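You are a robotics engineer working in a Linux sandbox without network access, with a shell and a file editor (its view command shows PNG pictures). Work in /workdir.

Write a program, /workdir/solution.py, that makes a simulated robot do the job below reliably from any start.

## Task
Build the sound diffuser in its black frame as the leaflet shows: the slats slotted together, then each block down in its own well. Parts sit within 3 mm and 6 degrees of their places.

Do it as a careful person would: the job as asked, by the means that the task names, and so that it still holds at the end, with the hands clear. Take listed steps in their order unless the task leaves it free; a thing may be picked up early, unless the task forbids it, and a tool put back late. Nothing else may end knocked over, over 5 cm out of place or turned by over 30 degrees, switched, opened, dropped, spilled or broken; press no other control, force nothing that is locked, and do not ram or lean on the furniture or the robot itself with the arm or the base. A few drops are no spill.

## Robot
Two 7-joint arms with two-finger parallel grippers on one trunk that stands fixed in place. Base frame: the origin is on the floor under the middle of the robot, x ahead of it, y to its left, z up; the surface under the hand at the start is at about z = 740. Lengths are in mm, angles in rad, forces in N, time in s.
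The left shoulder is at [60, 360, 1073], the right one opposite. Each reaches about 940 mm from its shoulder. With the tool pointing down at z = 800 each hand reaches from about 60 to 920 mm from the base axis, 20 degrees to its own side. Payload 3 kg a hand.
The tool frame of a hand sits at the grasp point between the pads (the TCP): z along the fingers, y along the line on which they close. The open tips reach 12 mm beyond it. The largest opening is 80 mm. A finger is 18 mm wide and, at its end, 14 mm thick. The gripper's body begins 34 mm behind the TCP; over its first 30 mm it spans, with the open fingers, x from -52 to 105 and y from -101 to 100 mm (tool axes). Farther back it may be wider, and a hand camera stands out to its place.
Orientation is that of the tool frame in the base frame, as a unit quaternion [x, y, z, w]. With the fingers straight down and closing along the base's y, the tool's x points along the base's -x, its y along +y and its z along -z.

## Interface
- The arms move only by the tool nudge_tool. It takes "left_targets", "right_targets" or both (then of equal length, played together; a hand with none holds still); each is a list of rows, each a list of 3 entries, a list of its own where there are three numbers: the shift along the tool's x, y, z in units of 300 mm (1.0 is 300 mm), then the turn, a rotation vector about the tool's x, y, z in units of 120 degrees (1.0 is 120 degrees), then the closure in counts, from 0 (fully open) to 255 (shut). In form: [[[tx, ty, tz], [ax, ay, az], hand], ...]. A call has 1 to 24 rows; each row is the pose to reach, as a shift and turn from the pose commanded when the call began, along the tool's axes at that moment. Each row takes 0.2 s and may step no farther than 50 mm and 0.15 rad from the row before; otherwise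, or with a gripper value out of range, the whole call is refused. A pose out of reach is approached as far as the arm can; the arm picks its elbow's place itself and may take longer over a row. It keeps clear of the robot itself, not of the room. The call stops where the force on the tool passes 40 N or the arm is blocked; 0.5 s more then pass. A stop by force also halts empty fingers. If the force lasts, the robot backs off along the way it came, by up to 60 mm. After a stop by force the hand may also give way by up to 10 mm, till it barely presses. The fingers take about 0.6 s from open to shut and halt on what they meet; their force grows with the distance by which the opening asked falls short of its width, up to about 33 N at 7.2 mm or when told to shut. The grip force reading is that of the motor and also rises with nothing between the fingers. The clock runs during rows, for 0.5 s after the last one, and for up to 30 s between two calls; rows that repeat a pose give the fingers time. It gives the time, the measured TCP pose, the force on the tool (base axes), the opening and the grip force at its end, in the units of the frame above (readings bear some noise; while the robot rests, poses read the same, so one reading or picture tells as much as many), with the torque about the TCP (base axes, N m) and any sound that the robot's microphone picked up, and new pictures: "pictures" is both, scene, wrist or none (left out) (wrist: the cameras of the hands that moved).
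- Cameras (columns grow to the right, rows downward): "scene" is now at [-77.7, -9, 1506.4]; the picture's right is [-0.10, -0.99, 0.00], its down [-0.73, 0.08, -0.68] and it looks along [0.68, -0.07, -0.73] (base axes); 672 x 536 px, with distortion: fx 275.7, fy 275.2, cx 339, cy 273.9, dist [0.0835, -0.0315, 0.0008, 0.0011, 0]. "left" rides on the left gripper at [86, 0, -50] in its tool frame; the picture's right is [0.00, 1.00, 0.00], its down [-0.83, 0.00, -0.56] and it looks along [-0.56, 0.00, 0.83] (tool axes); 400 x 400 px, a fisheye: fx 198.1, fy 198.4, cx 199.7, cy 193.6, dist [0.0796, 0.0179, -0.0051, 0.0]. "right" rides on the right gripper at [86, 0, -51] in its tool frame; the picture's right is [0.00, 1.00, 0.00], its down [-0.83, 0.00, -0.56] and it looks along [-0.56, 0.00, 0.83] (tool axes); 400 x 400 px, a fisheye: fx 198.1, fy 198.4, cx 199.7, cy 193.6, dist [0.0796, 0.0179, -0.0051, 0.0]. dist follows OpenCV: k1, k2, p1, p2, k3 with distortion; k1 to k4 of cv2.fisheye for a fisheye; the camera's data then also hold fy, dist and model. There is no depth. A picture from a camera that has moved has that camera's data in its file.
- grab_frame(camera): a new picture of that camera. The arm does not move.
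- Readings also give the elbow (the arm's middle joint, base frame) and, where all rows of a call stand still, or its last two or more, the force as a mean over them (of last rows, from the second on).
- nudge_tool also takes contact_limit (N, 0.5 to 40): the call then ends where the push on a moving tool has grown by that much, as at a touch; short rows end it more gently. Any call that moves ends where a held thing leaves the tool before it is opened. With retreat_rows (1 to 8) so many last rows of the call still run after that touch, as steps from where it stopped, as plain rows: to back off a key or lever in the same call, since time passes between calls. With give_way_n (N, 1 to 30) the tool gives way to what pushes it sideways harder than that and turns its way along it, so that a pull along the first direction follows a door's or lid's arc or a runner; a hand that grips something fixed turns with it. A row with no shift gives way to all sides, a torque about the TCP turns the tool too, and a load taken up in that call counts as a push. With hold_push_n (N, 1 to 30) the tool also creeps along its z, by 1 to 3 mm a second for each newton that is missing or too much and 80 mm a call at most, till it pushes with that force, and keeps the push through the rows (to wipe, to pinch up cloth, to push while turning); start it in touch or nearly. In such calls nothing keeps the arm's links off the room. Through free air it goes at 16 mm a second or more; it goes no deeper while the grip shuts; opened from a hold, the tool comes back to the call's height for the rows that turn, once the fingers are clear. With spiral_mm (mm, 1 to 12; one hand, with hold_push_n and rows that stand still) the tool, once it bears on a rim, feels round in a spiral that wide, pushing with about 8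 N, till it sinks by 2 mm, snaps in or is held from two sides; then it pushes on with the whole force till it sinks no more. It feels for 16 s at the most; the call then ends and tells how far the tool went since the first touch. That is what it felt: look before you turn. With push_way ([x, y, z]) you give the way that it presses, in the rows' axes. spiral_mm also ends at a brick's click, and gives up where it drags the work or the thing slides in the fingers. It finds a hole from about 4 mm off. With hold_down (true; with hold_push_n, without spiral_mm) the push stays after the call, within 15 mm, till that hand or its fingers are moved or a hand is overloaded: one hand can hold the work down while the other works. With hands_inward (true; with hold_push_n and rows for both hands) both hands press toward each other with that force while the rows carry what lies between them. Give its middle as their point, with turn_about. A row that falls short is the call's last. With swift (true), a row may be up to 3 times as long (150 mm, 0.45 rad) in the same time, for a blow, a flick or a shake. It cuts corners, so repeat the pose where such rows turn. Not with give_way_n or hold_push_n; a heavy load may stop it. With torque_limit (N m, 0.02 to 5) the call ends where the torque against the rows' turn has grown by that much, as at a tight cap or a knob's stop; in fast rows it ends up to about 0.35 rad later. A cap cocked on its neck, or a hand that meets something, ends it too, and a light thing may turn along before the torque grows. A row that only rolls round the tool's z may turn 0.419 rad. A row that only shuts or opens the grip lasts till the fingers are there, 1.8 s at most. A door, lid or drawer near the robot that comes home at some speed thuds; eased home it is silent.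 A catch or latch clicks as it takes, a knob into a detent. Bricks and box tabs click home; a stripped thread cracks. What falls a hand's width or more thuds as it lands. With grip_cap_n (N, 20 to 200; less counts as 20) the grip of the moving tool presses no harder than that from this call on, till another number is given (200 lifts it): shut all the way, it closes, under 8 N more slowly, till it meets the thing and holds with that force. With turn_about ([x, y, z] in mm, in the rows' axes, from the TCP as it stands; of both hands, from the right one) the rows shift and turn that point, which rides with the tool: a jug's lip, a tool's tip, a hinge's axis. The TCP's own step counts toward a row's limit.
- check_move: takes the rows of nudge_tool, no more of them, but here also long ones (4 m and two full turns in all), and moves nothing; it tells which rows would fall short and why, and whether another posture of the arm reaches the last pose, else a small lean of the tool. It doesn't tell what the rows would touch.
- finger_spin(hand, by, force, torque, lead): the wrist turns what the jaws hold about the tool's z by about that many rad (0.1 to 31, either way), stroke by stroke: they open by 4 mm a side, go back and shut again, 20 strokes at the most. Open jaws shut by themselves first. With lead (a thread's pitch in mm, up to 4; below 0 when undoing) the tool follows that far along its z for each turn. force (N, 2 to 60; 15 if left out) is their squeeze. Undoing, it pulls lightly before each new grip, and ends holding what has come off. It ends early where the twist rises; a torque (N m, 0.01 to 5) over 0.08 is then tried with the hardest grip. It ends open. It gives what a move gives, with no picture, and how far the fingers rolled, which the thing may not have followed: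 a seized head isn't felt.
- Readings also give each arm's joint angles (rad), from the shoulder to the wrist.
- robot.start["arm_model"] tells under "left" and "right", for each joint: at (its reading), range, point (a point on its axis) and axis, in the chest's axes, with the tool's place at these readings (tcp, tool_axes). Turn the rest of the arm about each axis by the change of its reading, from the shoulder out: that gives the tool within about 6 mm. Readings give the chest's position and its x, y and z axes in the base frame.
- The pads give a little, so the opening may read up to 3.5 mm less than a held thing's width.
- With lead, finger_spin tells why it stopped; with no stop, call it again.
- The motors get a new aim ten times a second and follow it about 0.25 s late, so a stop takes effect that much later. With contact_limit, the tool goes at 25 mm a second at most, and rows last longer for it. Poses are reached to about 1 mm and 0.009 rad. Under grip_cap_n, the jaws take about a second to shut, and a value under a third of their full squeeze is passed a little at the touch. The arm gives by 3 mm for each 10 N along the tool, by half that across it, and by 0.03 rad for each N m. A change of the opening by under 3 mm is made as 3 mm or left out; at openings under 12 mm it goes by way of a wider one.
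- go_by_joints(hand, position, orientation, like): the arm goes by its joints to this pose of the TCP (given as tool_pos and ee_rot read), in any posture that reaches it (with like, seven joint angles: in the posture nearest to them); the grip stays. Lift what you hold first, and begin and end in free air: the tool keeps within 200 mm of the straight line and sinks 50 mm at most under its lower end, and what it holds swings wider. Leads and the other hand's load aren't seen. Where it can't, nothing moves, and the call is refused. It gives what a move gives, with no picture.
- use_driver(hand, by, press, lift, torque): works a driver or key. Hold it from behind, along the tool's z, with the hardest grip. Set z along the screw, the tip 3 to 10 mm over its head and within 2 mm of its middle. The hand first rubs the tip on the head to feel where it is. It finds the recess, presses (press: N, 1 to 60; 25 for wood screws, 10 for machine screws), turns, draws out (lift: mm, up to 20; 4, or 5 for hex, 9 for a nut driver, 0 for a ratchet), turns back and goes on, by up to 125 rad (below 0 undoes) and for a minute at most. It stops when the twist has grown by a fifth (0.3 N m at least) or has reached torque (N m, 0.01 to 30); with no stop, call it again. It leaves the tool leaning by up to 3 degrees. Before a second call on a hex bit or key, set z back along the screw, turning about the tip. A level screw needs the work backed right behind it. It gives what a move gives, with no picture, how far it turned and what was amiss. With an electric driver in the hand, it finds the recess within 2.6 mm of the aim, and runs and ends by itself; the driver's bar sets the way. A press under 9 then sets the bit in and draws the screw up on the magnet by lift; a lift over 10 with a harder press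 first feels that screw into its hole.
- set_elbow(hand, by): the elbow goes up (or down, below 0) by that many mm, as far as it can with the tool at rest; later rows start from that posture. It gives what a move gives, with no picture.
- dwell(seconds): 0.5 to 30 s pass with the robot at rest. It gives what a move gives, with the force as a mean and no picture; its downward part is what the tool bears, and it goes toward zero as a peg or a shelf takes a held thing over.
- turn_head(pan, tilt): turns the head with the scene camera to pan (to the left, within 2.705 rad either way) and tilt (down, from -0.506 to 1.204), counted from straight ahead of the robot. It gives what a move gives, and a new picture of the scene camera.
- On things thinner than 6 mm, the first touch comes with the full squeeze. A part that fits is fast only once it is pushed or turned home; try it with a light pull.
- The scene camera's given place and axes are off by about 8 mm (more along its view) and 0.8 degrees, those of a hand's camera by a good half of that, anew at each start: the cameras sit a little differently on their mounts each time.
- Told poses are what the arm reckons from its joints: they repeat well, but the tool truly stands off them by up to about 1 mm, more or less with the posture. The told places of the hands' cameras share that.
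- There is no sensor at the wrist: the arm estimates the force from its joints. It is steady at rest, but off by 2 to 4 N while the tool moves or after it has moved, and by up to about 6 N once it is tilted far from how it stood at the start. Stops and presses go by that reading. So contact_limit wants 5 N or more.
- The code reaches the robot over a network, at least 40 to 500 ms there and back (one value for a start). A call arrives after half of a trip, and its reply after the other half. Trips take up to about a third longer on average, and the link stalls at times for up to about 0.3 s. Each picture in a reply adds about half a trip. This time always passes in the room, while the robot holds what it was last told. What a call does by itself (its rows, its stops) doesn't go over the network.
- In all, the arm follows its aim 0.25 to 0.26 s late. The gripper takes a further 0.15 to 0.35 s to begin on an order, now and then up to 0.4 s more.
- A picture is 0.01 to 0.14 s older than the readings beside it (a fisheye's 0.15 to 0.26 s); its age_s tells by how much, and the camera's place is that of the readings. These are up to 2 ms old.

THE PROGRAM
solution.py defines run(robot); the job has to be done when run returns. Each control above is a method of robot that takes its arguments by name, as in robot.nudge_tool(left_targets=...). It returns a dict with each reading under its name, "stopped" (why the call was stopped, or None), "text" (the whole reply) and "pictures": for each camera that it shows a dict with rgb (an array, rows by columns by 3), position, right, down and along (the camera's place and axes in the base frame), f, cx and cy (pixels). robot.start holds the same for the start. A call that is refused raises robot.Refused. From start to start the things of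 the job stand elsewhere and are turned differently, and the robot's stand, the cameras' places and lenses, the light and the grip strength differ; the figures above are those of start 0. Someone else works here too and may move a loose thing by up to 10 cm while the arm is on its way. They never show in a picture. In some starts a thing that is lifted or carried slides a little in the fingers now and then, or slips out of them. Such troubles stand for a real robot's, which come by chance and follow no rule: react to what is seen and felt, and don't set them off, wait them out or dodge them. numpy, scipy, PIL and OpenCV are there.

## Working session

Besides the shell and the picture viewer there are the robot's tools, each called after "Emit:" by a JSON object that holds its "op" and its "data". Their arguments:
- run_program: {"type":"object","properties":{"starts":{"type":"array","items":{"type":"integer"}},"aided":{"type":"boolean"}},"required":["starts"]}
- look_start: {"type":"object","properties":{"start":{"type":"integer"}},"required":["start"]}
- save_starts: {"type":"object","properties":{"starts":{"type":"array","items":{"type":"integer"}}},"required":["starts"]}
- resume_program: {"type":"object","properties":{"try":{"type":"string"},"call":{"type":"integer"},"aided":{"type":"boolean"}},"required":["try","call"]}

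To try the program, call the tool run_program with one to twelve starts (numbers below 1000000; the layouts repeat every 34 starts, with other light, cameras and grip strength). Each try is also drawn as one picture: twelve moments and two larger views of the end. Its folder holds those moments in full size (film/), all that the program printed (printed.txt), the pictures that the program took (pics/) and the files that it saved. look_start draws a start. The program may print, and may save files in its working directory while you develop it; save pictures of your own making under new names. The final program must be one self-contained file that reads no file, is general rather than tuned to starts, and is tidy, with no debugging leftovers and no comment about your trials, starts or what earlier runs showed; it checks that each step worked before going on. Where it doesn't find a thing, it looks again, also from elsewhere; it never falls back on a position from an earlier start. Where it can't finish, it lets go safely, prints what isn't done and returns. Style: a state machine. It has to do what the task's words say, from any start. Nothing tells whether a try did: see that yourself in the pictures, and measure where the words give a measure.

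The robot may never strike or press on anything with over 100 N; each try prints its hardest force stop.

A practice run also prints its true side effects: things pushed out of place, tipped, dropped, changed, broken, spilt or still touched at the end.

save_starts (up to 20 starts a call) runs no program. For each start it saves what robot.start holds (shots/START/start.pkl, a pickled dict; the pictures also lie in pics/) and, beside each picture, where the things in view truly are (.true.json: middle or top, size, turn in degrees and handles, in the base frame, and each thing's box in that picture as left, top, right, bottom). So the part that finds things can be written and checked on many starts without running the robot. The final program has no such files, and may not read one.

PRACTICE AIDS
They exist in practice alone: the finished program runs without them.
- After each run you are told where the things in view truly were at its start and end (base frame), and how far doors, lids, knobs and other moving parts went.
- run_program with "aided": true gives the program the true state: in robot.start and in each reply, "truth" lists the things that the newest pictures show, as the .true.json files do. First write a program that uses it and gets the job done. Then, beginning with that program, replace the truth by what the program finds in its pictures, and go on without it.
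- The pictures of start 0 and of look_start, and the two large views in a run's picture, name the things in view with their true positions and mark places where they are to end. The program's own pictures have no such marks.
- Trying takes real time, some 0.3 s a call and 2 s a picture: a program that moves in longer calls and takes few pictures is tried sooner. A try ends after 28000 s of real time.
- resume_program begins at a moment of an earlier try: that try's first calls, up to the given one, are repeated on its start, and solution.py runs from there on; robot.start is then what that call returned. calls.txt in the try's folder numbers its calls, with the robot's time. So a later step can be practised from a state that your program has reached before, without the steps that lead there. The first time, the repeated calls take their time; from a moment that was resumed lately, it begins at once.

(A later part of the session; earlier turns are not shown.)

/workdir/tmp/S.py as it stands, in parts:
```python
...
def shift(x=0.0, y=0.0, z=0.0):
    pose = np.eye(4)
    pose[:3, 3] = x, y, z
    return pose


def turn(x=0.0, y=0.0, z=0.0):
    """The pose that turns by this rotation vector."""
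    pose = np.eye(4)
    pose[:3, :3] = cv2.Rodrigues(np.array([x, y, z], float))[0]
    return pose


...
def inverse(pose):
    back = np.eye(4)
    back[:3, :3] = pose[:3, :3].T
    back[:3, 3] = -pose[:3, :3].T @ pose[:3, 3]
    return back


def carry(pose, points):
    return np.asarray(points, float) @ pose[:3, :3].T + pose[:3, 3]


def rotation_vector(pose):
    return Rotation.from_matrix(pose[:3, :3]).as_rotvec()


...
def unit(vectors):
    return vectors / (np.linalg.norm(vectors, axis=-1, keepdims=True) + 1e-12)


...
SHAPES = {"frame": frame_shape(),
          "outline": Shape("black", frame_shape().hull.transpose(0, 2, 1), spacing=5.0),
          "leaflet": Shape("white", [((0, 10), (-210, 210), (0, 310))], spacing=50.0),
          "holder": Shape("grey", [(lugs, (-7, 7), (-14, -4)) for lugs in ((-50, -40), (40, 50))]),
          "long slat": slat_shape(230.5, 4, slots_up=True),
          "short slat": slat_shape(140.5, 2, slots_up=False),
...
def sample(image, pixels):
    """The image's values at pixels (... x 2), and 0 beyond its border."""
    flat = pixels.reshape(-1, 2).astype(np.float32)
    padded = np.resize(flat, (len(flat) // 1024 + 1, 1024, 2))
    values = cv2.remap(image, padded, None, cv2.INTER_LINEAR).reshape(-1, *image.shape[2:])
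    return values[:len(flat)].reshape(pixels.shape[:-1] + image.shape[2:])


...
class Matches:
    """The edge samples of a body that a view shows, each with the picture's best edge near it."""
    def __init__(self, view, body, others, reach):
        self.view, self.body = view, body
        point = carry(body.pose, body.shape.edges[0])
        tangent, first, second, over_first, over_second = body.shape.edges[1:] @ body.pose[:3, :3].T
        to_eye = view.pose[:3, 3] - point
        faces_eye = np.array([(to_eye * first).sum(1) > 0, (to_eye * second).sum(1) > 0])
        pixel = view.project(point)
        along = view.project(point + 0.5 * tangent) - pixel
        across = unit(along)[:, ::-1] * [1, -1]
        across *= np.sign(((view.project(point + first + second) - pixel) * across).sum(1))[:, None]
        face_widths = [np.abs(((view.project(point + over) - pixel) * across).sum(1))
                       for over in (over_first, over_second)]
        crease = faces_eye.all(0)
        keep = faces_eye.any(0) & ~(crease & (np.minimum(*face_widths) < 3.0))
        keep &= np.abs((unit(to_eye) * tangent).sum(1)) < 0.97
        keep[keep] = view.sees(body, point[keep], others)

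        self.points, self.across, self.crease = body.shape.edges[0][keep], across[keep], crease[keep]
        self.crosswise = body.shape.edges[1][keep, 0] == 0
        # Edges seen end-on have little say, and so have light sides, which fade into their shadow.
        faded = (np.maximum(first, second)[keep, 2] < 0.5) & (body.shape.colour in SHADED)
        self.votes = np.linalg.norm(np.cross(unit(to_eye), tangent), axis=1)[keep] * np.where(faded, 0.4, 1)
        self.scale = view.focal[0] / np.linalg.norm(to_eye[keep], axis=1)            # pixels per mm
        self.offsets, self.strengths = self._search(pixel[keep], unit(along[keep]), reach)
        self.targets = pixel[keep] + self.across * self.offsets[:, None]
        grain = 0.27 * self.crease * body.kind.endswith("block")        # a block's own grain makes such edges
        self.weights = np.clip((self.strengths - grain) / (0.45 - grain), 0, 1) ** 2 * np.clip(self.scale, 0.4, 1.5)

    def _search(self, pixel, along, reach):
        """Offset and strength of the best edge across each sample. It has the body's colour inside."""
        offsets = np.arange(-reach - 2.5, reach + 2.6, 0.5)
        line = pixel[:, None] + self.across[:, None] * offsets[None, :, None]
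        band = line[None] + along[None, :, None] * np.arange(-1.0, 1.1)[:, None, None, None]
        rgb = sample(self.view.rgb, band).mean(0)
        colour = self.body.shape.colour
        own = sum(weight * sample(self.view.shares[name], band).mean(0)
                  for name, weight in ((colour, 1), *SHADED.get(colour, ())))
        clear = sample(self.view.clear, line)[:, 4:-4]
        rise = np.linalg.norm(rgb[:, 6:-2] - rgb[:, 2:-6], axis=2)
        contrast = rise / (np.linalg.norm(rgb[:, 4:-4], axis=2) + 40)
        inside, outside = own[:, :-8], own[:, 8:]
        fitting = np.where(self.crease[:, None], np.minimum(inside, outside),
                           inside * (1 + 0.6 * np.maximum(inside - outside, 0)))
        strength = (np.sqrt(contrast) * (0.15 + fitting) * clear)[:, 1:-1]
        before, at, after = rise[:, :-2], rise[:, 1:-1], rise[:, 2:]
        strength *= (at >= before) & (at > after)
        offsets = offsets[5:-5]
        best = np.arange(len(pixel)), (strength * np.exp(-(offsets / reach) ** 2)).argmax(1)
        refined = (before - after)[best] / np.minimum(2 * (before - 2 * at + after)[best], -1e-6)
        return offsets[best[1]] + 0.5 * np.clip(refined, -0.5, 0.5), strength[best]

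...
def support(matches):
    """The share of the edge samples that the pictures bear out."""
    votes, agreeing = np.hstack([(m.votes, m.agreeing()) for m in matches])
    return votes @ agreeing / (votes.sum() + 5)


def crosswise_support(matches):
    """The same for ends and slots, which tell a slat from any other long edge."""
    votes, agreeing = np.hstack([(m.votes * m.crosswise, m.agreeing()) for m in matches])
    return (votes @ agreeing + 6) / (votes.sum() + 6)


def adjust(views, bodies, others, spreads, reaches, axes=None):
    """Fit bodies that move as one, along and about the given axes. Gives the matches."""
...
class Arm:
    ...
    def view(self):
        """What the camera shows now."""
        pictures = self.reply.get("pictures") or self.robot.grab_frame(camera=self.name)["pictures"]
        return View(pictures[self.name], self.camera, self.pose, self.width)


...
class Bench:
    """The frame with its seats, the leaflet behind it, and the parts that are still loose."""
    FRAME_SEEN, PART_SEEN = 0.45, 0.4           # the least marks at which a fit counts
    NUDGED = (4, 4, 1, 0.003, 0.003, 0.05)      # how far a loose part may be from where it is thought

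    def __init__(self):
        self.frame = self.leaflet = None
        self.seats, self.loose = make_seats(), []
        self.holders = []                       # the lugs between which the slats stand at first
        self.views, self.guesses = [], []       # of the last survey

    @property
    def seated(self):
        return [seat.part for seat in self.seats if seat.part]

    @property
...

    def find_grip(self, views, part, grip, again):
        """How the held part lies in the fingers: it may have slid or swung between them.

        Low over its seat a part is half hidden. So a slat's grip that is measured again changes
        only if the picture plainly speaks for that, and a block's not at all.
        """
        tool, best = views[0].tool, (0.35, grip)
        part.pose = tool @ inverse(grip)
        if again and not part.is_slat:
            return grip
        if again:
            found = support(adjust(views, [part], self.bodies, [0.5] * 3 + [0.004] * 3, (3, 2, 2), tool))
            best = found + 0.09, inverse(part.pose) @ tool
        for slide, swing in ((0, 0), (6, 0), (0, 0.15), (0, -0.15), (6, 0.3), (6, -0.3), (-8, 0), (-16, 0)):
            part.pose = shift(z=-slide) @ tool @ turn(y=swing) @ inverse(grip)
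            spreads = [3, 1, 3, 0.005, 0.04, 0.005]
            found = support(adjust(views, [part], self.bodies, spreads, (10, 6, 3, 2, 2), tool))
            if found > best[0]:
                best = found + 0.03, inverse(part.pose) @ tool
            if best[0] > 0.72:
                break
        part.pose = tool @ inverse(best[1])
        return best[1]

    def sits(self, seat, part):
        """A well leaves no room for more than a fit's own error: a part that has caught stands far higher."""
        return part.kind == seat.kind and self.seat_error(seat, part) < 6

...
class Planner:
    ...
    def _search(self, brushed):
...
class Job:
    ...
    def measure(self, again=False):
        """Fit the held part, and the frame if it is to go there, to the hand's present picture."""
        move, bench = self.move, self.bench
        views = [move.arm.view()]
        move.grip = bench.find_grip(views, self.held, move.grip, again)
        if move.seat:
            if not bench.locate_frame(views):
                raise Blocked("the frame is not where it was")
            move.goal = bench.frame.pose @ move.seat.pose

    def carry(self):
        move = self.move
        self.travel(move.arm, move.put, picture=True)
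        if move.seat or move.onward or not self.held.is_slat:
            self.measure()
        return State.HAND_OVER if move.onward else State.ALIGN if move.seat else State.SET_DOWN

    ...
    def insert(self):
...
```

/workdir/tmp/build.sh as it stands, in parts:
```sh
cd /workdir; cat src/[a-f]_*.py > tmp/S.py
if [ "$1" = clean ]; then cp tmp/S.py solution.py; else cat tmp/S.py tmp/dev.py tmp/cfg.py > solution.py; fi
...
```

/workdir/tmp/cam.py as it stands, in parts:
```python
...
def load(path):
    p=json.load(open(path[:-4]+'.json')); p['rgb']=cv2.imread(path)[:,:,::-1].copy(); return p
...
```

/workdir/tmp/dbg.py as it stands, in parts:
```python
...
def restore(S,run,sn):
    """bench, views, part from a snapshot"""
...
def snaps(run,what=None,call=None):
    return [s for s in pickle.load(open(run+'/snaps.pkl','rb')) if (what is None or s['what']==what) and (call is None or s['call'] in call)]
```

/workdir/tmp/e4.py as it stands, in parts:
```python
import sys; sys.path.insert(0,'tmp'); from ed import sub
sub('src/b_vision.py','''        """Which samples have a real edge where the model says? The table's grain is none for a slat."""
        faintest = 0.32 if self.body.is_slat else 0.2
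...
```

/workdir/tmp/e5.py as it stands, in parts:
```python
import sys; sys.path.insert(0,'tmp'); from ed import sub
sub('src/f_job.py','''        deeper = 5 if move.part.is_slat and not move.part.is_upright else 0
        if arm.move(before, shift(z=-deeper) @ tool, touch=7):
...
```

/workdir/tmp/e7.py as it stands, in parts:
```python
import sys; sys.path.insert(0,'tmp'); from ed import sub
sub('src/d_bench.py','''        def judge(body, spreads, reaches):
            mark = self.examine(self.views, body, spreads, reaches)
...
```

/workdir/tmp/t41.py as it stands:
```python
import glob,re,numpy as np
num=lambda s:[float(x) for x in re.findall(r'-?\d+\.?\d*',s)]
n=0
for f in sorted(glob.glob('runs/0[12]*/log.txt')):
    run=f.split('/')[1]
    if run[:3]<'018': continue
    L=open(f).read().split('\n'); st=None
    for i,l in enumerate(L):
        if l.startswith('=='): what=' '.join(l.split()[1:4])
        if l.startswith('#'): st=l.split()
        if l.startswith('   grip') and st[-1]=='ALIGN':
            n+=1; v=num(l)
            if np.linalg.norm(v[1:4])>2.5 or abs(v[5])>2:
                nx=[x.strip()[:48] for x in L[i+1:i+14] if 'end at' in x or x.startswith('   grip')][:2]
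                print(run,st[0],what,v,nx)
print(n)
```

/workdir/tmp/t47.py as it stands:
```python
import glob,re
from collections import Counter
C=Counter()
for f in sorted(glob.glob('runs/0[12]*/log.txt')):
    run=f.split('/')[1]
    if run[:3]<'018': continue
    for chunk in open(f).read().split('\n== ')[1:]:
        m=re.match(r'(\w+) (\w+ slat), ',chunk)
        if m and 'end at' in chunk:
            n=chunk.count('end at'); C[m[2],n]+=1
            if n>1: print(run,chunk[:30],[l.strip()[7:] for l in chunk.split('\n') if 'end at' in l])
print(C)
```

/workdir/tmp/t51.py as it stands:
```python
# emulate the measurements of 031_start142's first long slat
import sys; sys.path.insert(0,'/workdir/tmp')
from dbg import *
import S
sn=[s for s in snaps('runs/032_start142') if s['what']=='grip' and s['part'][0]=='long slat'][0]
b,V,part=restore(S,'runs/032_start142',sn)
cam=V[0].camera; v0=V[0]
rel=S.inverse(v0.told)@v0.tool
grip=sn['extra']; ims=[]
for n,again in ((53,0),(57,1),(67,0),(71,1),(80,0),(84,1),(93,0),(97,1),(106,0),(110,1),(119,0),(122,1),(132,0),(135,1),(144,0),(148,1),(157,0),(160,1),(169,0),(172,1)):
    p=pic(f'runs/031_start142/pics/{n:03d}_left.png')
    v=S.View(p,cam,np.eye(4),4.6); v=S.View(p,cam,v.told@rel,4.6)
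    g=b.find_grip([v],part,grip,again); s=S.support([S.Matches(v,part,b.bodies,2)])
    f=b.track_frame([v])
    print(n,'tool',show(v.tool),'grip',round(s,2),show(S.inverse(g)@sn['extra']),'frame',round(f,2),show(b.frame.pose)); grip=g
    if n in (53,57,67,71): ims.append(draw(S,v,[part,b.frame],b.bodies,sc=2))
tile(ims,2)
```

```bash
cd /workdir; free -g | head -2; cat > tmp/t55.py <<'E'
# compare find_grip variants (modules tmp/V*.py) on first-CARRY block pictures, plain and with a faked slide
import sys; sys.path.insert(0,'/workdir/tmp')
from dbg import *
import S, importlib, warnings, re
warnings.simplefilter('ignore')
K=int(sys.argv[1]); names=sys.argv[3:]; mods=[importlib.import_module(n) for n in names]; kinds=sys.argv[2].split(',')
D=pickle.load(open(f'tmp/t52_{K}.pkl','rb')); out=[]; cache={}; last=None
for d in D:
    first=not(last and last['run']==d['run'] and last['kind']==d['kind'] and d['call']-last['call']<=11); last=d
    if not first or not any(k in d['kind'] for k in kinds): continue
    if d['run'] not in cache: cache={d['run']:snaps(d['run'],'grip')}
    sn=[s for s in cache[d['run']] if s['call']==d['call']][0]; row={}
    for n,M in zip(names,mods):
        b,V,part=restore(M,d['run'],sn); tool=V[0].tool; res=[]
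        for slide,swing in ((0,0),(4,0),(8,0.03),(12,-0.03)):
            prior=M.inverse(M.shift(z=slide)@tool@M.turn(y=swing)@M.inverse(d['grip']))@tool
            g=b.find_grip(V,part,prior,False); res.append((g,M.support([M.Matches(V[0],part,b.bodies,2)])))
        row[n]=res
    out.append((d['run'],d['call'],d['kind'],d['grip'],tool,row))
pickle.dump(out,open(f'tmp/t55_{K}.pkl','wb'))
E
cat > tmp/t56.py <<'E'
import sys; sys.path.insert(0,'/workdir/tmp')
from dbg import *
import S
D=pickle.load(open('tmp/t55_0.pkl','rb'))+pickle.load(open('tmp/t55_1.pkl','rb'))
def foot(kind,tool,g): return S.carry(tool@S.inverse(g),[0,0,-S.SHAPES[kind].size[2]/2])
for kind in sorted({d[2] for d in D}):
  for n in D[0][5]:
    E=[d for d in D if d[2]==kind and (d[4]@S.inverse(d[3]))[2,2]>0.9]
    dev=np.array([foot(kind,d[4],d[5][n][0][0])-foot(kind,d[4],d[3]) for d in E])
    xy=np.hypot(dev[:,0],dev[:,1]); per=np.array([[foot(kind,d[4],r[0])-foot(kind,d[4],d[5][n][0][0]) for r in d[5][n][1:]] for d in E])
    print(kind,n,len(E),'xy pct',np.percentile(xy,[50,90,98]),'z>3:',(abs(dev[:,2])>3).sum(),'xy>2.5:',(xy>2.5).sum(),'mark',np.percentile([d[5][n][0][1] for d in E],[2,10,50]),'| slid: xy>1.5',(np.hypot(per[...,0],per[...,1])>1.5).sum(0),'z>3',(abs(per[...,2])>3).sum(0))
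    if len(sys.argv)>1 and n==sys.argv[1]:
        for d,v in zip(E,dev):
            if abs(v[2])>3 or np.hypot(*v[:2])>2.5: print('    ',d[0][5:],d[1],v.round(1),round(d[5][n][0][1],2))
E
python3 - <<'E'
s=open('tmp/S.py').read()
def mk(n,*pairs):
    t=s
    for a,b in zip(pairs[::2],pairs[1::2]):
        assert t.count(a)==1,a; t=t.replace(a,b)
    open(f'tmp/{n}.py','w').write(t)
A='        clear = sample(self.view.clear, line)[:, 4:-4]\n'
B='        self.offsets, self.strengths = self._search('
held='        self.dull = (carry(inverse(view.tool), point[keep])[:, 2] < 0) & (np.linalg.norm(point[keep]-view.tool[:3,3],axis=1)<45) & (not body.is_slat)\n'
mk('V1',B,held+B,A,'        if colour in ("brown","orange") and self.dull.any(): own = own + self.dull[:,None]*sum(w*sample(self.view.shares[n], band).mean(0) for n,w in {"brown":(("black",1),("wood",0.5)),"orange":(("brown",1),)}[colour])\n'+A)
mk('V2',B,held+B,A,'        own = np.maximum(own, 0.8*self.dull[:,None])\n'+A)
mk('V3',B,held+B,A,'        own = np.maximum(own, self.dull[:,None]*np.clip((130-rgb.mean(2))/50,0,1))\n'+A)
E
export OMP_NUM_THREADS=1 OPENBLAS_NUM_THREADS=1; python3 tmp/t55.py 0 brown,orange S V1 V2 V3 & python3 tmp/t55.py 1 brown,orange S V1 V2 V3; wait; python3 tmp/t56.py
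```

```text
               total        used        free      shared  buff/cache   available
Mem:               3           0           3           0           0           3
brown block S 168 xy pct [0.71 1.6  5.1 ] z>3: 9 xy>2.5: 11 mark [0.68 0.71 0.84] | slid: xy>1.5 [ 9 13 14] z>3 [ 7 14 16]
brown block V1 168 xy pct [0.68 1.35 2.72] z>3: 1 xy>2.5: 4 mark [0.71 0.8  0.88] | slid: xy>1.5 [ 5 12 12] z>3 [ 3 10 16]
brown block V2 168 xy pct [0.68 1.29 1.78] z>3: 0 xy>2.5: 3 mark [0.74 0.82 0.88] | slid: xy>1.5 [13 39 46] z>3 [ 9 42 73]
brown block V3 168 xy pct [0.68 1.35 2.16] z>3: 0 xy>2.5: 3 mark [0.73 0.82 0.89] | slid: xy>1.5 [ 7 15 25] z>3 [ 5 12 28]
orange block S 166 xy pct [0.64 1.36 1.95] z>3: 5 xy>2.5: 1 mark [0.65 0.67 0.81] | slid: xy>1.5 [2 2 5] z>3 [0 0 3]
orange block V1 166 xy pct [0.66 1.35 1.93] z>3: 5 xy>2.5: 1 mark [0.79 0.83 0.88] | slid: xy>1.5 [0 8 8] z>3 [0 1 4]
orange block V2 166 xy pct [0.66 1.35 1.93] z>3: 5 xy>2.5: 1 mark [0.78 0.83 0.88] | slid: xy>1.5 [ 3 22 35] z>3 [ 2 17 42]
orange block V3 166 xy pct [0.66 1.35 1.93] z>3: 5 xy>2.5: 1 mark [0.77 0.83 0.88] | slid: xy>1.5 [ 2 13 19] z>3 [ 1  7 17]
```

```bash
cd /workdir; python3 - <<'E'
def mk(src,n,*pairs):
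    t=open(f'tmp/{src}.py').read()
    for a,b in zip(pairs[::2],pairs[1::2]):
        assert t.count(a)==1,a; t=t.replace(a,b)
    open(f'tmp/{n}.py','w').write(t)
H='((0, 0), (6, 0), (0, 0.15), (0, -0.15), (6, 0.3), (6, -0.3), (-8, 0), (-16, 0))'
H2='((0, 0), (6, 0), (12, 0), (0, 0.15), (0, -0.15), (6, 0.3), (6, -0.3), (-8, 0), (-16, 0))'
mk('V1','V4','if best[0] > 0.72:','if best[0] > 0.88:',H,H2)
mk('V3','V5','if best[0] > 0.72:','if best[0] > 0.88:',H,H2)
mk('V1','V6','if best[0] > 0.72:','if best[0] > 0.82:',H,H2)
mk('S','V7','if best[0] > 0.72:','if best[0] > 0.88:',H,H2)
E
export OMP_NUM_THREADS=1 OPENBLAS_NUM_THREADS=1; python3 tmp/t55.py 0 block S V4 V5 V6 V7 & python3 tmp/t55.py 1 block S V4 V5 V6 V7; wait; python3 tmp/t56.py V4
```

```text
brown block S 168 xy pct [0.71 1.6  5.1 ] z>3: 9 xy>2.5: 11 mark [0.68 0.71 0.84] | slid: xy>1.5 [ 9 13 14] z>3 [ 7 14 16]
brown block V4 168 xy pct [0.69 1.35 2.28] z>3: 0 xy>2.5: 3 mark [0.75 0.82 0.89] | slid: xy>1.5 [2 3 3] z>3 [1 1 3]
     028_start106 508 [ 0.6 -2.9 -1.5] 0.9
     030_start128 422 [ 0.2 -4.8 -2. ] 0.91
     027_start94 511 [2.9 0.5 0.4] 0.89
brown block V5 168 xy pct [0.69 1.36 2.16] z>3: 0 xy>2.5: 3 mark [0.78 0.84 0.89] | slid: xy>1.5 [2 4 3] z>3 [1 2 2]
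brown block V6 168 xy pct [0.69 1.35 2.28] z>3: 0 xy>2.5: 3 mark [0.75 0.82 0.89] | slid: xy>1.5 [2 3 3] z>3 [1 1 3]
brown block V7 168 xy pct [0.74 1.7  4.84] z>3: 7 xy>2.5: 11 mark [0.68 0.71 0.86] | slid: xy>1.5 [ 7 12 10] z>3 [ 6 10 10]
green block S 120 xy pct [0.6  1.23 2.71] z>3: 0 xy>2.5: 3 mark [0.77 0.83 0.87] | slid: xy>1.5 [0 2 2] z>3 [0 0 2]
green block V4 120 xy pct [0.61 1.24 2.71] z>3: 0 xy>2.5: 3 mark [0.77 0.84 0.88] | slid: xy>1.5 [0 1 0] z>3 [0 0 0]
     028_start108 481 [ 2.9 -0.3 -0.4] 0.88
     027_start96 424 [-0.9  3.  -1.1] 0.88
     028_start105 483 [-2.7  2.4 -0.8] 0.77
green block V5 120 xy pct [0.61 1.23 2.71] z>3: 0 xy>2.5: 3 mark [0.79 0.84 0.88] | slid: xy>1.5 [0 1 0] z>3 [1 0 0]
green block V6 120 xy pct [0.61 1.24 2.71] z>3: 0 xy>2.5: 3 mark [0.77 0.83 0.87] | slid: xy>1.5 [0 1 0] z>3 [0 0 0]
green block V7 120 xy pct [0.61 1.24 2.71] z>3: 0 xy>2.5: 3 mark [0.77 0.84 0.88] | slid: xy>1.5 [0 1 0] z>3 [0 0 0]
orange block S 166 xy pct [0.64 1.36 1.95] z>3: 5 xy>2.5: 1 mark [0.65 0.67 0.81] | slid: xy>1.5 [2 2 5] z>3 [0 0 3]
orange block V4 166 xy pct [0.64 1.35 1.93] z>3: 5 xy>2.5: 1 mark [0.8  0.83 0.88] | slid: xy>1.5 [1 2 0] z>3 [0 0 0]
     027_start93 271 [ 0.6 -0.5 -4.9] 0.88
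     028_start106 247 [ 5.2  0.2 -0.6] 0.89
     028_start105 390 [-0.7 -0.3 -4.3] 0.84
     029_start111 245 [ 0.2  0.3 -7.9] 0.84
     030_start127 241 [-0.6 -0.5 -5.2] 0.76
     030_start129 273 [-0.1 -0.1 -3.7] 0.85
orange block V5 166 xy pct [0.65 1.35 1.93] z>3: 5 xy>2.5: 1 mark [0.8  0.83 0.88] | slid: xy>1.5 [2 2 0] z>3 [0 0 0]
orange block V6 166 xy pct [0.66 1.35 1.93] z>3: 5 xy>2.5: 1 mark [0.8  0.83 0.88] | slid: xy>1.5 [0 4 1] z>3 [0 0 0]
orange block V7 166 xy pct [0.65 1.4  1.95] z>3: 5 xy>2.5: 1 mark [0.65 0.67 0.81] | slid: xy>1.5 [1 2 1] z>3 [0 0 0]
white block S 167 xy pct [1.16 2.27 3.38] z>3: 6 xy>2.5: 8 mark [0.67 0.73 0.79] | slid: xy>1.5 [ 6 15 24] z>3 [ 2  4 18]
white block V4 167 xy pct [1.15 2.27 3.38] z>3: 7 xy>2.5: 8 mark [0.67 0.73 0.8 ] | slid: xy>1.5 [ 4  9 12] z>3 [2 4 5]
     028_start104 338 [ 6.1  0.7 -1. ] 0.72
     028_start106 163 [ 1.1  0.3 -3.4] 0.77
     028_start108 377 [ 0.8 -2.6 -0.6] 0.7
     032_start142 166 [ 1.9  0.8 -6.4] 0.82
     027_start92 233 [ 2.5 -0.2  0.5] 0.77
     027_start94 357 [3.6 0.7 0.4] 0.74
     027_start96 218 [ 0.8  1.3 -4.5] 0.81
     028_start105 327 [ 0.6  2.4 -3.8] 0.67
     028_start109 147 [ 4.3  0.1 -1. ] 0.8
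     029_start111 181 [ 2.   0.4 -6.9] 0.83
     029_start119 147 [ 2.6  0.6 -1.5] 0.79
     029_start121 165 [-0.1  1.2 -3.1] 0.73
     030_start129 201 [ 2.5 -0.2  0.9] 0.83
     032_start144 148 [-4.3 -0.3  3.5] 0.77
white block V5 167 xy pct [1.15 2.27 3.38] z>3: 8 xy>2.5: 8 mark [0.68 0.72 0.8 ] | slid: xy>1.5 [ 5 11 15] z>3 [2 6 8]
white block V6 167 xy pct [1.15 2.27 3.38] z>3: 7 xy>2.5: 8 mark [0.67 0.73 0.8 ] | slid: xy>1.5 [ 4  9 12] z>3 [2 4 5]
white block V7 167 xy pct [1.15 2.27 3.38] z>3: 7 xy>2.5: 8 mark [0.67 0.73 0.8 ] | slid: xy>1.5 [ 4  9 12] z>3 [2 4 5]
```

```bash
cd /workdir; cat > tmp/t57.py <<'E'
import sys; sys.path.insert(0,'/workdir/tmp')
from dbg import *
import S
D=pickle.load(open('tmp/t55_0.pkl','rb'))+pickle.load(open('tmp/t55_1.pkl','rb'))
def err(a,b):
    T=a@S.inverse(b); return np.array([T[0,3],T[1,3],T[2,3],np.degrees(S.rotation_vector(T)[1])])
for kind in sorted({d[2] for d in D}):
  for n in D[0][5]:
    E=[d for d in D if d[2]==kind and (d[4]@S.inverse(d[3]))[2,2]>0.9]
    dev=np.array([err(d[5]['S'][0][0],d[5][n][0][0]) for d in E])
    per=np.array([[err(d[5]['S'][0][0],r[0]) for r in d[5][n][1:]] for d in E])
    print(kind,n,len(E),'vs old: x>2',(abs(dev[:,0])>2).sum(),'z>3',(abs(dev[:,2])>3).sum(),'swing>2',(abs(dev[:,3])>2).sum(),'| slid: x>2',(abs(per[...,0])>2).sum(0),'z>4',(abs(per[...,2])>4).sum(0),'swing>2',(abs(per[...,3])>2).sum(0))
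E
python3 - <<'E'
def mk(src,n,*pairs):
    t=open(f'tmp/{src}.py').read()
    for a,b in zip(pairs[::2],pairs[1::2]):
        assert t.count(a)==1,a; t=t.replace(a,b)
    open(f'tmp/{n}.py','w').write(t)
F='found = support(adjust(views, [part], self.bodies, spreads, (10, 6, 3, 2, 2), tool))'
F2='m = adjust(views, [part], self.bodies, spreads, (10, 6, 3, 2, 2), tool); found = (support(m)+crosswise_support(m))/2'
mk('V5','V8',F,F2,'> 0.88:','> 0.99:')
mk('V5','V9','best = found + 0.03,','best = found + 0.06,')
mk('V5','V10',F,F2,'> 0.88:','> 0.99:','best = found + 0.03,','best = found + 0.06,')
E
export OMP_NUM_THREADS=1 OPENBLAS_NUM_THREADS=1; python3 tmp/t55.py 0 slat S V5 V8 V9 V10 & python3 tmp/t55.py 1 slat S V5 V8 V9 V10; wait; python3 tmp/t57.py
```

```text
long slat S 96 vs old: x>2 0 z>3 0 swing>2 0 | slid: x>2 [ 5 63 55] z>4 [ 0 18 67] swing>2 [ 3 18 64]
long slat V5 96 vs old: x>2 1 z>3 1 swing>2 2 | slid: x>2 [2 6 3] z>4 [2 4 4] swing>2 [4 7 6]
long slat V8 96 vs old: x>2 0 z>3 2 swing>2 2 | slid: x>2 [2 4 7] z>4 [ 4  8 13] swing>2 [ 6 11 14]
long slat V9 96 vs old: x>2 0 z>3 0 swing>2 0 | slid: x>2 [ 5 19 10] z>4 [ 2  6 12] swing>2 [ 3  9 15]
long slat V10 96 vs old: x>2 1 z>3 2 swing>2 2 | slid: x>2 [ 3  8 10] z>4 [ 1  6 16] swing>2 [ 3 10 17]
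short slat S 194 vs old: x>2 0 z>3 0 swing>2 0 | slid: x>2 [ 5 12 33] z>4 [ 1  9 39] swing>2 [ 2  2 51]
short slat V5 194 vs old: x>2 4 z>3 7 swing>2 1 | slid: x>2 [ 2  4 10] z>4 [ 4  2 14] swing>2 [ 3  4 15]
short slat V8 194 vs old: x>2 3 z>3 6 swing>2 2 | slid: x>2 [2 5 7] z>4 [ 3  5 24] swing>2 [ 2  8 23]
short slat V9 194 vs old: x>2 3 z>3 3 swing>2 1 | slid: x>2 [ 3  6 13] z>4 [ 2  7 20] swing>2 [ 1  4 20]
short slat V10 194 vs old: x>2 3 z>3 3 swing>2 2 | slid: x>2 [2 6 9] z>4 [ 2  8 26] swing>2 [ 3  4 23]
```

```bash
cd /workdir; cat > tmp/t58.py <<'E'
import sys; sys.path.insert(0,'/workdir/tmp')
from dbg import *
import S,re
n=sys.argv[1]
D=pickle.load(open('tmp/t55_0.pkl','rb'))+pickle.load(open('tmp/t55_1.pkl','rb'))
def err(a,b):
    T=a@S.inverse(b); return np.array([T[0,3],T[1,3],T[2,3],np.degrees(S.rotation_vector(T)[1])])
for d in D:
    if (d[4]@S.inverse(d[3]))[2,2]<0.9: continue
    e=err(d[5]['S'][0][0],d[5][n][0][0])
    if abs(e[0])>2 or abs(e[2])>3 or abs(e[3])>2:
        L=open(d[0]+'/log.txt').read().split(f'#{d[1]} ')[1].split('\n== ')[0]
        print(d[0][5:],d[1],d[2],'old',err(d[3],d[5]['S'][0][0]).round(1),round(d[5]['S'][0][1],2),'new',err(d[3],d[5][n][0][0]).round(1),round(d[5][n][0][1],2),'ends',re.findall(r'end at (\[.*?\])',L))
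E
python3 tmp/t58.py V5
```

```text
027_start95 121 short slat old [ 0.4 -0.9 -0.1  0.4] 0.79 new [ 0.9 -1.3 -4.2 -0. ] 0.8 ends ['[ 0.5 -0.1  0.9]']
027_start95 157 short slat old [ 1.5  0.5  6.8 -7. ] 0.51 new [ -3.1   0.9 -13.1   1.3] 0.54 ends ['[ 1.3 -0.   0.2]']
029_start118 91 short slat old [-1.5 -1.2 -1.4  0.4] 0.69 new [-3.8 -1.2 -1.2  0.2] 0.76 ends ['[ 0.2  0.3 -0.6]']
029_start118 127 short slat old [-2.1 -1.3 -1.   0.5] 0.74 new [-4.3 -1.3 -1.1  0.1] 0.82 ends ['[ 0.1  0.2 -0.1]']
029_start120 39 long slat old [0.  0.9 1.3 0.2] 0.8 new [-2.2  0.8  1.1 -0.2] 0.81 ends ['[-0.4 -0.4 -0.6]']
030_start122 90 short slat old [ 0.3 -0.3  0.2 -0.6] 0.75 new [-0.3 -0.1 -3.9 -1.2] 0.84 ends ['[ 0.7 -0.  -0.9]']
030_start130 73 short slat old [-1.6 -0.6  0.4  0.2] 0.75 new [-0.9 -0.6 -2.9  0.7] 0.79 ends ['[ 0.3 -0.2  2.4]']
027_start92 73 short slat old [ 1.2 -0.9  0.5  0.2] 0.73 new [ 3.8 -0.9  0.3  1. ] 0.77 ends ['[ 0.3 -0.1 -0.4]']
027_start92 91 short slat old [-1.3  0.  -0.3  0.2] 0.69 new [-0.6 -0.2 -5.2  1.3] 0.73 ends ['[-0.1  0.4 -0.1]']
028_start107 78 long slat old [ 0.8 -0.4 -0.1 -0.7] 0.8 new [ 1.1 -0.4  2.8  2.7] 0.83 ends ['[ 0.  -0.5  0.3]']
029_start119 39 long slat old [ 0.5 -0.4  0.7 -0.2] 0.81 new [ 1.8 -0.3 -3.  -2.6] 0.84 ends ['[-0.2 -0.7 -0.7]']
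030_start129 90 short slat old [ 1.2 -0.5  0.2 -1.4] 0.83 new [ 1.7 -0.3 -6.6 -1.3] 0.89 ends ['[-0.1 -0.5  0.8]']
030_start129 108 short slat old [-0.2 -0.4  0.8 -1.2] 0.83 new [ 0.7 -0.3 -3.9 -1.4] 0.88 ends ['[ 0.3 -0.2  1.1]']
```

```bash
cd /workdir; cp tmp/S.py tmp/S031.py; cp -r src tmp/src_031; python3 - <<'E'
import sys; sys.path.insert(0,'tmp'); from ed import sub
sub('src/b_vision.py',
'''        self.offsets, self.strengths = self._search(pixel[keep], unit(along[keep]), reach)
''','''        in_tool = carry(inverse(view.tool), point[keep])
        self.in_hand = (in_tool[:, 2] < 0) & (np.linalg.norm(in_tool, axis=1) < 45) & (not body.is_slat)
        self.offsets, self.strengths = self._search(pixel[keep], unit(along[keep]), reach)
''',
'''        clear = sample(self.view.clear, line)[:, 4:-4]
''','''        # In the hand's shadow a block's top loses its tint. There, whatever is dark passes for it.
        own = np.maximum(own, self.in_hand[:, None] * np.clip((130 - rgb.mean(2)) / 50, 0, 1))
        clear = sample(self.view.clear, line)[:, 4:-4]
''')
s=open('src/d_bench.py').read()
a=s.index('    def find_grip('); b=s.index('    def sits(')
s=s[:a]+'''    def find_grip(self, views, part, grip, trust):
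        """How the held part lies in the fingers: it may have slid or swung between them.

        One picture leaves room for doubt. So a fit from another start has to beat the one that
        starts at the known grip by trust.
        """
        tool, best = views[0].tool, (0.35, grip)
        for slide, swing in self.SLIPS:
            part.pose = shift(z=-slide) @ tool @ turn(y=swing) @ inverse(grip)
            spreads = [3, 1, 3, 0.005, 0.04, 0.005]
            found = support(adjust(views, [part], self.bodies, spreads, (10, 6, 3, 2, 2), tool))
            if found > best[0]:
                best = found + (0.03 if slide or swing else trust), inverse(part.pose) @ tool
        part.pose = tool @ inverse(best[1])
        return best[1]

'''+s[b:]
open('tmp/d_try.py','w').write(s)
E
sed -n 1,12p tmp/d_try.py >/dev/null; cat > tmp/t59.py <<'E'
# ALIGN pictures of slats: old rule against the same rule without its early end
import sys; sys.path.insert(0,'/workdir/tmp')
from dbg import *
import S031 as S, os, re, warnings
warnings.simplefilter('ignore')
K=int(sys.argv[1]); n=0; big=0
def err(a,b):
    T=a@S.inverse(b); return np.array([T[0,3],T[1,3],T[2,3],np.degrees(S.rotation_vector(T)[1])])
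runs=[r for r in sorted(glob.glob('runs/0[23]*')) if os.path.exists(r+'/snaps.pkl') and r[5:8]>='024']
for run in runs[K::2]:
    log=open(run+'/log.txt').read(); sns=snaps(run,'grip')
    states=re.findall(r'#\d+ t\d+ (CARRY|ALIGN)\n(?:   (?!grip).*\n)*   grip',log)
    for sn,st in zip(sns,states):
        if st!='ALIGN' or 'slat' not in sn['part'][0]: continue
        b,V,part=restore(S,run,sn); tool=V[0].tool; grip=sn['extra']; old=b.find_grip(V,part,grip,True); n+=1
        part.pose=tool@S.inverse(grip); f0=S.support(S.adjust(V,[part],b.bodies,[.5]*3+[.004]*3,(3,2,2),tool)); R=[]
        for slide,swing in ((0,0),(6,0),(12,0),(0,.07),(0,-.07),(0,.15),(0,-.15),(-8,0)):
            part.pose=S.shift(z=-slide)@tool@S.turn(y=swing)@S.inverse(grip)
            f=S.support(S.adjust(V,[part],b.bodies,[3,1,3,.005,.04,.005],(10,6,3,2,2),tool)); R.append((f,slide,swing,err(grip,S.inverse(part.pose)@tool)))
        r=max(R,key=lambda r:r[0]); e=err(grip,old); big+=np.abs(e).max()>1.5
        if r[0]>f0+0.09 or np.abs(e).max()>1.5:
            L=log.split(f"#{sn['call']} ")[1].split('\n== ')[0]
            print(run[5:],sn['call'],part.kind,'narrow %.2f'%f0,'old',e.round(1),'best %.2f'%r[0],r[1:3],r[3].round(1),re.findall(r'end at (\[.*?\])',L))
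print(n,big)
E
export OMP_NUM_THREADS=1 OPENBLAS_NUM_THREADS=1; python3 tmp/t59.py 0 > tmp/o1.txt & python3 tmp/t59.py 1 > tmp/o2.txt; wait; cat tmp/o1.txt tmp/o2.txt | cut -c1-200
```

```text
025_start73 119 short slat narrow 0.55 old [-0.2  0.4 -3.4 -6.1] best 0.73 (0, 0.15) [-0.2  0.4 -3.4 -6.1] ['[-0.6  0.1 -2.8]']
028_start104 86 short slat narrow 0.74 old [-0.1 -0.4 -2.6  0.1] best 0.83 (6, 0) [ 0.  -0.4 -3.   0. ] ['[-0.1  0.5 -0.6]']
028_start106 94 short slat narrow 0.62 old [1.9 0.2 1.4 0.2] best 0.76 (-8, 0) [1.9 0.2 1.6 0.2] ['[ 0.6 -0.3  1.5]']
028_start108 75 short slat narrow 0.71 old [-0.   0.1 -0.2  0.1] best 0.82 (0, -0.15) [-0.2  0.9 -4.5 -3.7] ['[ 0.3  0.1 -0.2]']
030_start122 58 long slat narrow 0.72 old [-0.3 -0.  -0.  -0.1] best 0.82 (0, -0.07) [ 0.  -0.  -0.6  0. ] ['[-0.1 -0.5 -0.5]']
030_start128 112 short slat narrow 0.70 old [-0.4 -0.  -1.2  0.6] best 0.80 (12, 0) [-0.3 -0.  -1.5  0.5] ['[0.3 0.1 0.5]']
150 3
025_start76 231 long slat narrow 0.70 old [-1.1  0.2 -0.4  1.2] best 0.80 (0, 0) [-1.1  0.2 -0.4  1.2] ['[ 1.  -0.4 -2.2]']
025_start83 175 short slat narrow 0.74 old [ 0.2 -0.3 -3.2  0.2] best 0.84 (12, 0) [ 0.3 -0.3 -3.6  0. ] ['[0.3 0.2 0.1]']
027_start92 76 short slat narrow 0.62 old [ 3.  -0.5  2.6  0.3] best 0.76 (12, 0) [ 2.3 -0.3 -3.2 -1.6] ['[ 0.3 -0.1 -0.4]']
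028_start107 116 short slat narrow 0.60 old [-0.2 -0.1 -0.9 -1.2] best 0.72 (0, 0) [-0.2 -0.1 -0.9 -1.2] ['[ 0.  -0.2  0.9]']
029_start115 42 long slat narrow 0.70 old [-0.7 -0.1 -4.6 -0.9] best 0.84 (6, 0) [-0.1 -0.1 -5.1 -0.4] ['[ 0.1 -0.5 -0.3]']
029_start117 94 short slat narrow 0.63 old [-0.2  0.3 -4.7 -3.3] best 0.75 (0, 0.15) [-0.2  0.3 -4.7 -3.3] ['[-0.2 -0.   3.6]']
029_start119 130 short slat narrow 0.55 old [-0.   0.2 -1.7  1.1] best 0.68 (6, 0) [ 0.   0.2 -2.2  1.4] ['[ 0.3 -0.1 -0. ]']
150 5
```

```bash
cd /workdir; python3 - <<'E'
import sys; sys.path.insert(0,'tmp'); from ed import sub
sub('src/d_bench.py',
'''    NUDGED = (4, 4, 1, 0.003, 0.003, 0.05)      # how far a loose part may be from where it is thought
''','''    NUDGED = (4, 4, 1, 0.003, 0.003, 0.05)      # how far a loose part may be from where it is thought
    # How far a held part may have slid down in the fingers, and swung between them.
    SLIPS = ((0, 0), (6, 0), (12, 0), (0, 0.07), (0, -0.07), (0, 0.15), (0, -0.15), (6, 0.3), (6, -0.3),
             (-8, 0), (-16, 0))
''',
'''    def find_grip(self, views, part, grip, again):
        """How the held part lies in the fingers: it may have slid or swung between them.

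''','''    def find_grip(self, views, part, grip, again, caught):
        """How the held part lies in the fingers. The known grip has a head start, less once the part has caught.

''',
'''        for slide, swing in ((0, 0), (6, 0), (0, 0.15), (0, -0.15), (6, 0.3), (6, -0.3), (-8, 0), (-16, 0)):
''','''        for slide, swing in self.SLIPS:
''',
'''                best = found + 0.03, inverse(part.pose) @ tool
            if best[0] > 0.72:
                break
''','''                best = found + (0.03 if slide or swing or caught else 0.06), inverse(part.pose) @ tool
''')
sub('src/f_job.py','move.grip, again)','move.grip, again, caught=self.tries > 0)')
E
sh tmp/build.sh clean; cp tmp/solution_031.py solution.py
python3 - <<'E'
s=open('tmp/S.py').read()
open('tmp/V1.py','w').write(s.replace('grip, again, caught):','grip, again, caught=False):'))
open('tmp/V2.py','w').write(s.replace('grip, again, caught):','grip, again, caught=True):'))
E
sed -i 's/^import S, importlib/import importlib/' tmp/t55.py; sed -i "s/\['S'\]/['S031']/g" tmp/t57.py tmp/t58.py
export OMP_NUM_THREADS=1 OPENBLAS_NUM_THREADS=1; python3 tmp/t55.py 0 slat S031 V1 V2 & python3 tmp/t55.py 1 slat S031 V1 V2; wait; python3 tmp/t57.py; python3 tmp/t58.py V1; sed 's/^import S$/import V2 as S/' tmp/t51.py > tmp/t51b.py; python3 tmp/t51b.py | cut -d' ' -f1,2- | sed 's/tool.*grip/grip/; s/frame.*//'
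```

```text
1841 solution.py
long slat S031 96 vs old: x>2 0 z>3 0 swing>2 0 | slid: x>2 [ 5 63 55] z>4 [ 0 18 67] swing>2 [ 3 18 64]
long slat V1 96 vs old: x>2 0 z>3 0 swing>2 0 | slid: x>2 [ 4 19 10] z>4 [ 1  7 12] swing>2 [ 3 10 14]
long slat V2 96 vs old: x>2 0 z>3 1 swing>2 3 | slid: x>2 [3 6 3] z>4 [0 4 3] swing>2 [2 7 5]
short slat S031 194 vs old: x>2 0 z>3 0 swing>2 0 | slid: x>2 [ 5 12 33] z>4 [ 1  9 39] swing>2 [ 2  2 51]
short slat V1 194 vs old: x>2 4 z>3 3 swing>2 1 | slid: x>2 [ 3  6 13] z>4 [ 2  7 20] swing>2 [ 2  5 19]
short slat V2 194 vs old: x>2 4 z>3 8 swing>2 2 | slid: x>2 [ 2  4 10] z>4 [ 3  2 14] swing>2 [ 2  4 16]
027_start95 157 short slat old [ 1.5  0.5  6.8 -7. ] 0.51 new [-0.2  0.4  0.9  0.3] 0.48 ends ['[ 1.3 -0.   0.2]']
029_start118 91 short slat old [-1.5 -1.2 -1.4  0.4] 0.69 new [-3.8 -1.2 -1.2  0.2] 0.76 ends ['[ 0.2  0.3 -0.6]']
029_start118 127 short slat old [-2.1 -1.3 -1.   0.5] 0.74 new [-4.3 -1.3 -1.1  0.1] 0.82 ends ['[ 0.1  0.2 -0.1]']
030_start122 90 short slat old [ 0.3 -0.3  0.2 -0.6] 0.75 new [-0.3 -0.1 -3.9 -1.2] 0.84 ends ['[ 0.7 -0.  -0.9]']
030_start130 73 short slat old [-1.6 -0.6  0.4  0.2] 0.75 new [-0.9 -0.6 -2.9  0.7] 0.79 ends ['[ 0.3 -0.2  2.4]']
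027_start92 73 short slat old [ 1.2 -0.9  0.5  0.2] 0.73 new [ 3.7 -0.9  1.6 -0.2] 0.82 ends ['[ 0.3 -0.1 -0.4]']
53 grip 0.86 [-0.24  0.77 -0.05] [-0.05 -0.12  0.22] 
57 grip 0.81 [-0.23  0.73 -0.01] [-0.11 -0.09  0.22] 
67 grip 0.89 [-0.01  0.59 11.23] [ 0.18 -0.57  0.18] 
71 grip 0.9 [-0.02  0.56 11.21] [ 0.24 -0.57  0.19] 
80 grip 0.85 [-0.76  0.55 12.13] [0.51 0.48 0.17] 
84 grip 0.87 [-0.74  0.55 12.1 ] [0.57 0.47 0.18] 
93 grip 0.87 [-0.4   0.64 12.4 ] [0.61 3.61 0.34] 
97 grip 0.87 [-0.34  0.6  12.31] [0.54 3.62 0.39] 
106 grip 0.84 [-0.42  0.61 13.02] [0.59 6.49 0.36] 
110 grip 0.86 [-0.39  0.59 13.05] [0.48 6.53 0.42] 
119 grip 0.81 [-0.54  0.55 13.97] [0.48 9.77 0.47] 
122 grip 0.84 [-0.51  0.58 13.91] [0.39 9.76 0.48] 
132 grip 0.82 [-0.54  0.75 12.37] [ 0.39 12.67  0.56] 
135 grip 0.87 [-0.36  0.74 12.37] [ 0.31 12.7   0.59] 
144 grip 0.8 [ 0.8   0.79 12.2 ] [ 0.38 15.14  0.68] 
148 grip 0.8 [ 0.9   0.79 12.15] [ 0.32 15.17  0.68] 
157 grip 0.86 [ 0.01  0.31 13.88] [ 0.35 10.8   0.38] 
160 grip 0.87 [ 0.03  0.29 13.92] [ 0.33 10.81  0.39] 
169 grip 0.84 [-0.3   0.55 14.53] [ 0.4  16.88  0.46] 
172 grip 0.75 [-0.27  0.41 14.57] [ 0.44 16.87  0.57] 
```

```bash
cd /workdir; export OMP_NUM_THREADS=1 OPENBLAS_NUM_THREADS=1; python3 tmp/t55.py 0 block S031 V1 V2 & python3 tmp/t55.py 1 block S031 V1 V2; wait; python3 tmp/t56.py
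```

```text
brown block S031 168 xy pct [0.71 1.6  5.1 ] z>3: 9 xy>2.5: 11 mark [0.68 0.71 0.84] | slid: xy>1.5 [ 9 13 14] z>3 [ 7 14 16]
brown block V1 168 xy pct [0.69 1.35 2.13] z>3: 0 xy>2.5: 3 mark [0.76 0.83 0.89] | slid: xy>1.5 [3 3 3] z>3 [1 1 2]
brown block V2 168 xy pct [0.69 1.35 2.12] z>3: 0 xy>2.5: 3 mark [0.78 0.84 0.89] | slid: xy>1.5 [3 4 3] z>3 [1 2 2]
green block S031 120 xy pct [0.6  1.23 2.71] z>3: 0 xy>2.5: 3 mark [0.77 0.83 0.87] | slid: xy>1.5 [0 2 2] z>3 [0 0 2]
green block V1 120 xy pct [0.61 1.25 2.71] z>3: 0 xy>2.5: 3 mark [0.79 0.84 0.87] | slid: xy>1.5 [0 1 0] z>3 [0 0 0]
green block V2 120 xy pct [0.6  1.25 2.71] z>3: 0 xy>2.5: 3 mark [0.79 0.84 0.88] | slid: xy>1.5 [0 2 0] z>3 [0 0 0]
orange block S031 166 xy pct [0.64 1.36 1.95] z>3: 5 xy>2.5: 1 mark [0.65 0.67 0.81] | slid: xy>1.5 [2 2 5] z>3 [0 0 3]
orange block V1 166 xy pct [0.66 1.35 1.93] z>3: 5 xy>2.5: 1 mark [0.79 0.83 0.88] | slid: xy>1.5 [1 1 1] z>3 [0 0 0]
orange block V2 166 xy pct [0.64 1.35 1.93] z>3: 5 xy>2.5: 1 mark [0.8  0.83 0.89] | slid: xy>1.5 [0 2 0] z>3 [0 0 0]
white block S031 167 xy pct [1.16 2.27 3.38] z>3: 6 xy>2.5: 8 mark [0.67 0.73 0.79] | slid: xy>1.5 [ 6 15 24] z>3 [ 2  4 18]
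white block V1 167 xy pct [1.12 2.1  2.68] z>3: 5 xy>2.5: 7 mark [0.68 0.72 0.79] | slid: xy>1.5 [ 4 10 15] z>3 [1 4 7]
white block V2 167 xy pct [1.13 2.22 2.83] z>3: 7 xy>2.5: 8 mark [0.68 0.73 0.8 ] | slid: xy>1.5 [ 5  6 16] z>3 [2 4 8]
```

```bash
cd /workdir; sed -i "s#runs/0\[12\]\*#runs/0[1234]*#" tmp/ins.py tmp/t47.py tmp/t41.py tmp/t42.py; sh tmp/build.sh; awk 'length>120' tmp/S.py; cat tmp/b.sh
```

```text
1964 solution.py
for r in "$@"; do python3 tmp/brief.py runs/$r; done | grep -v "^#[0-9]* . [a-z]* [a-z]* .*end\[[^]]*\] f[.0-9]* e\.[0-9]*$" | sed 's/!!! TROUBLE/!!!/; s/\( chk\)\+/ chk/g; s/the part has slipped from the fingers/slipped/' | grep -v "L aside brn[^!D]*$" | tr -s ' ' | cut -c1-230 | uniq -f1
```

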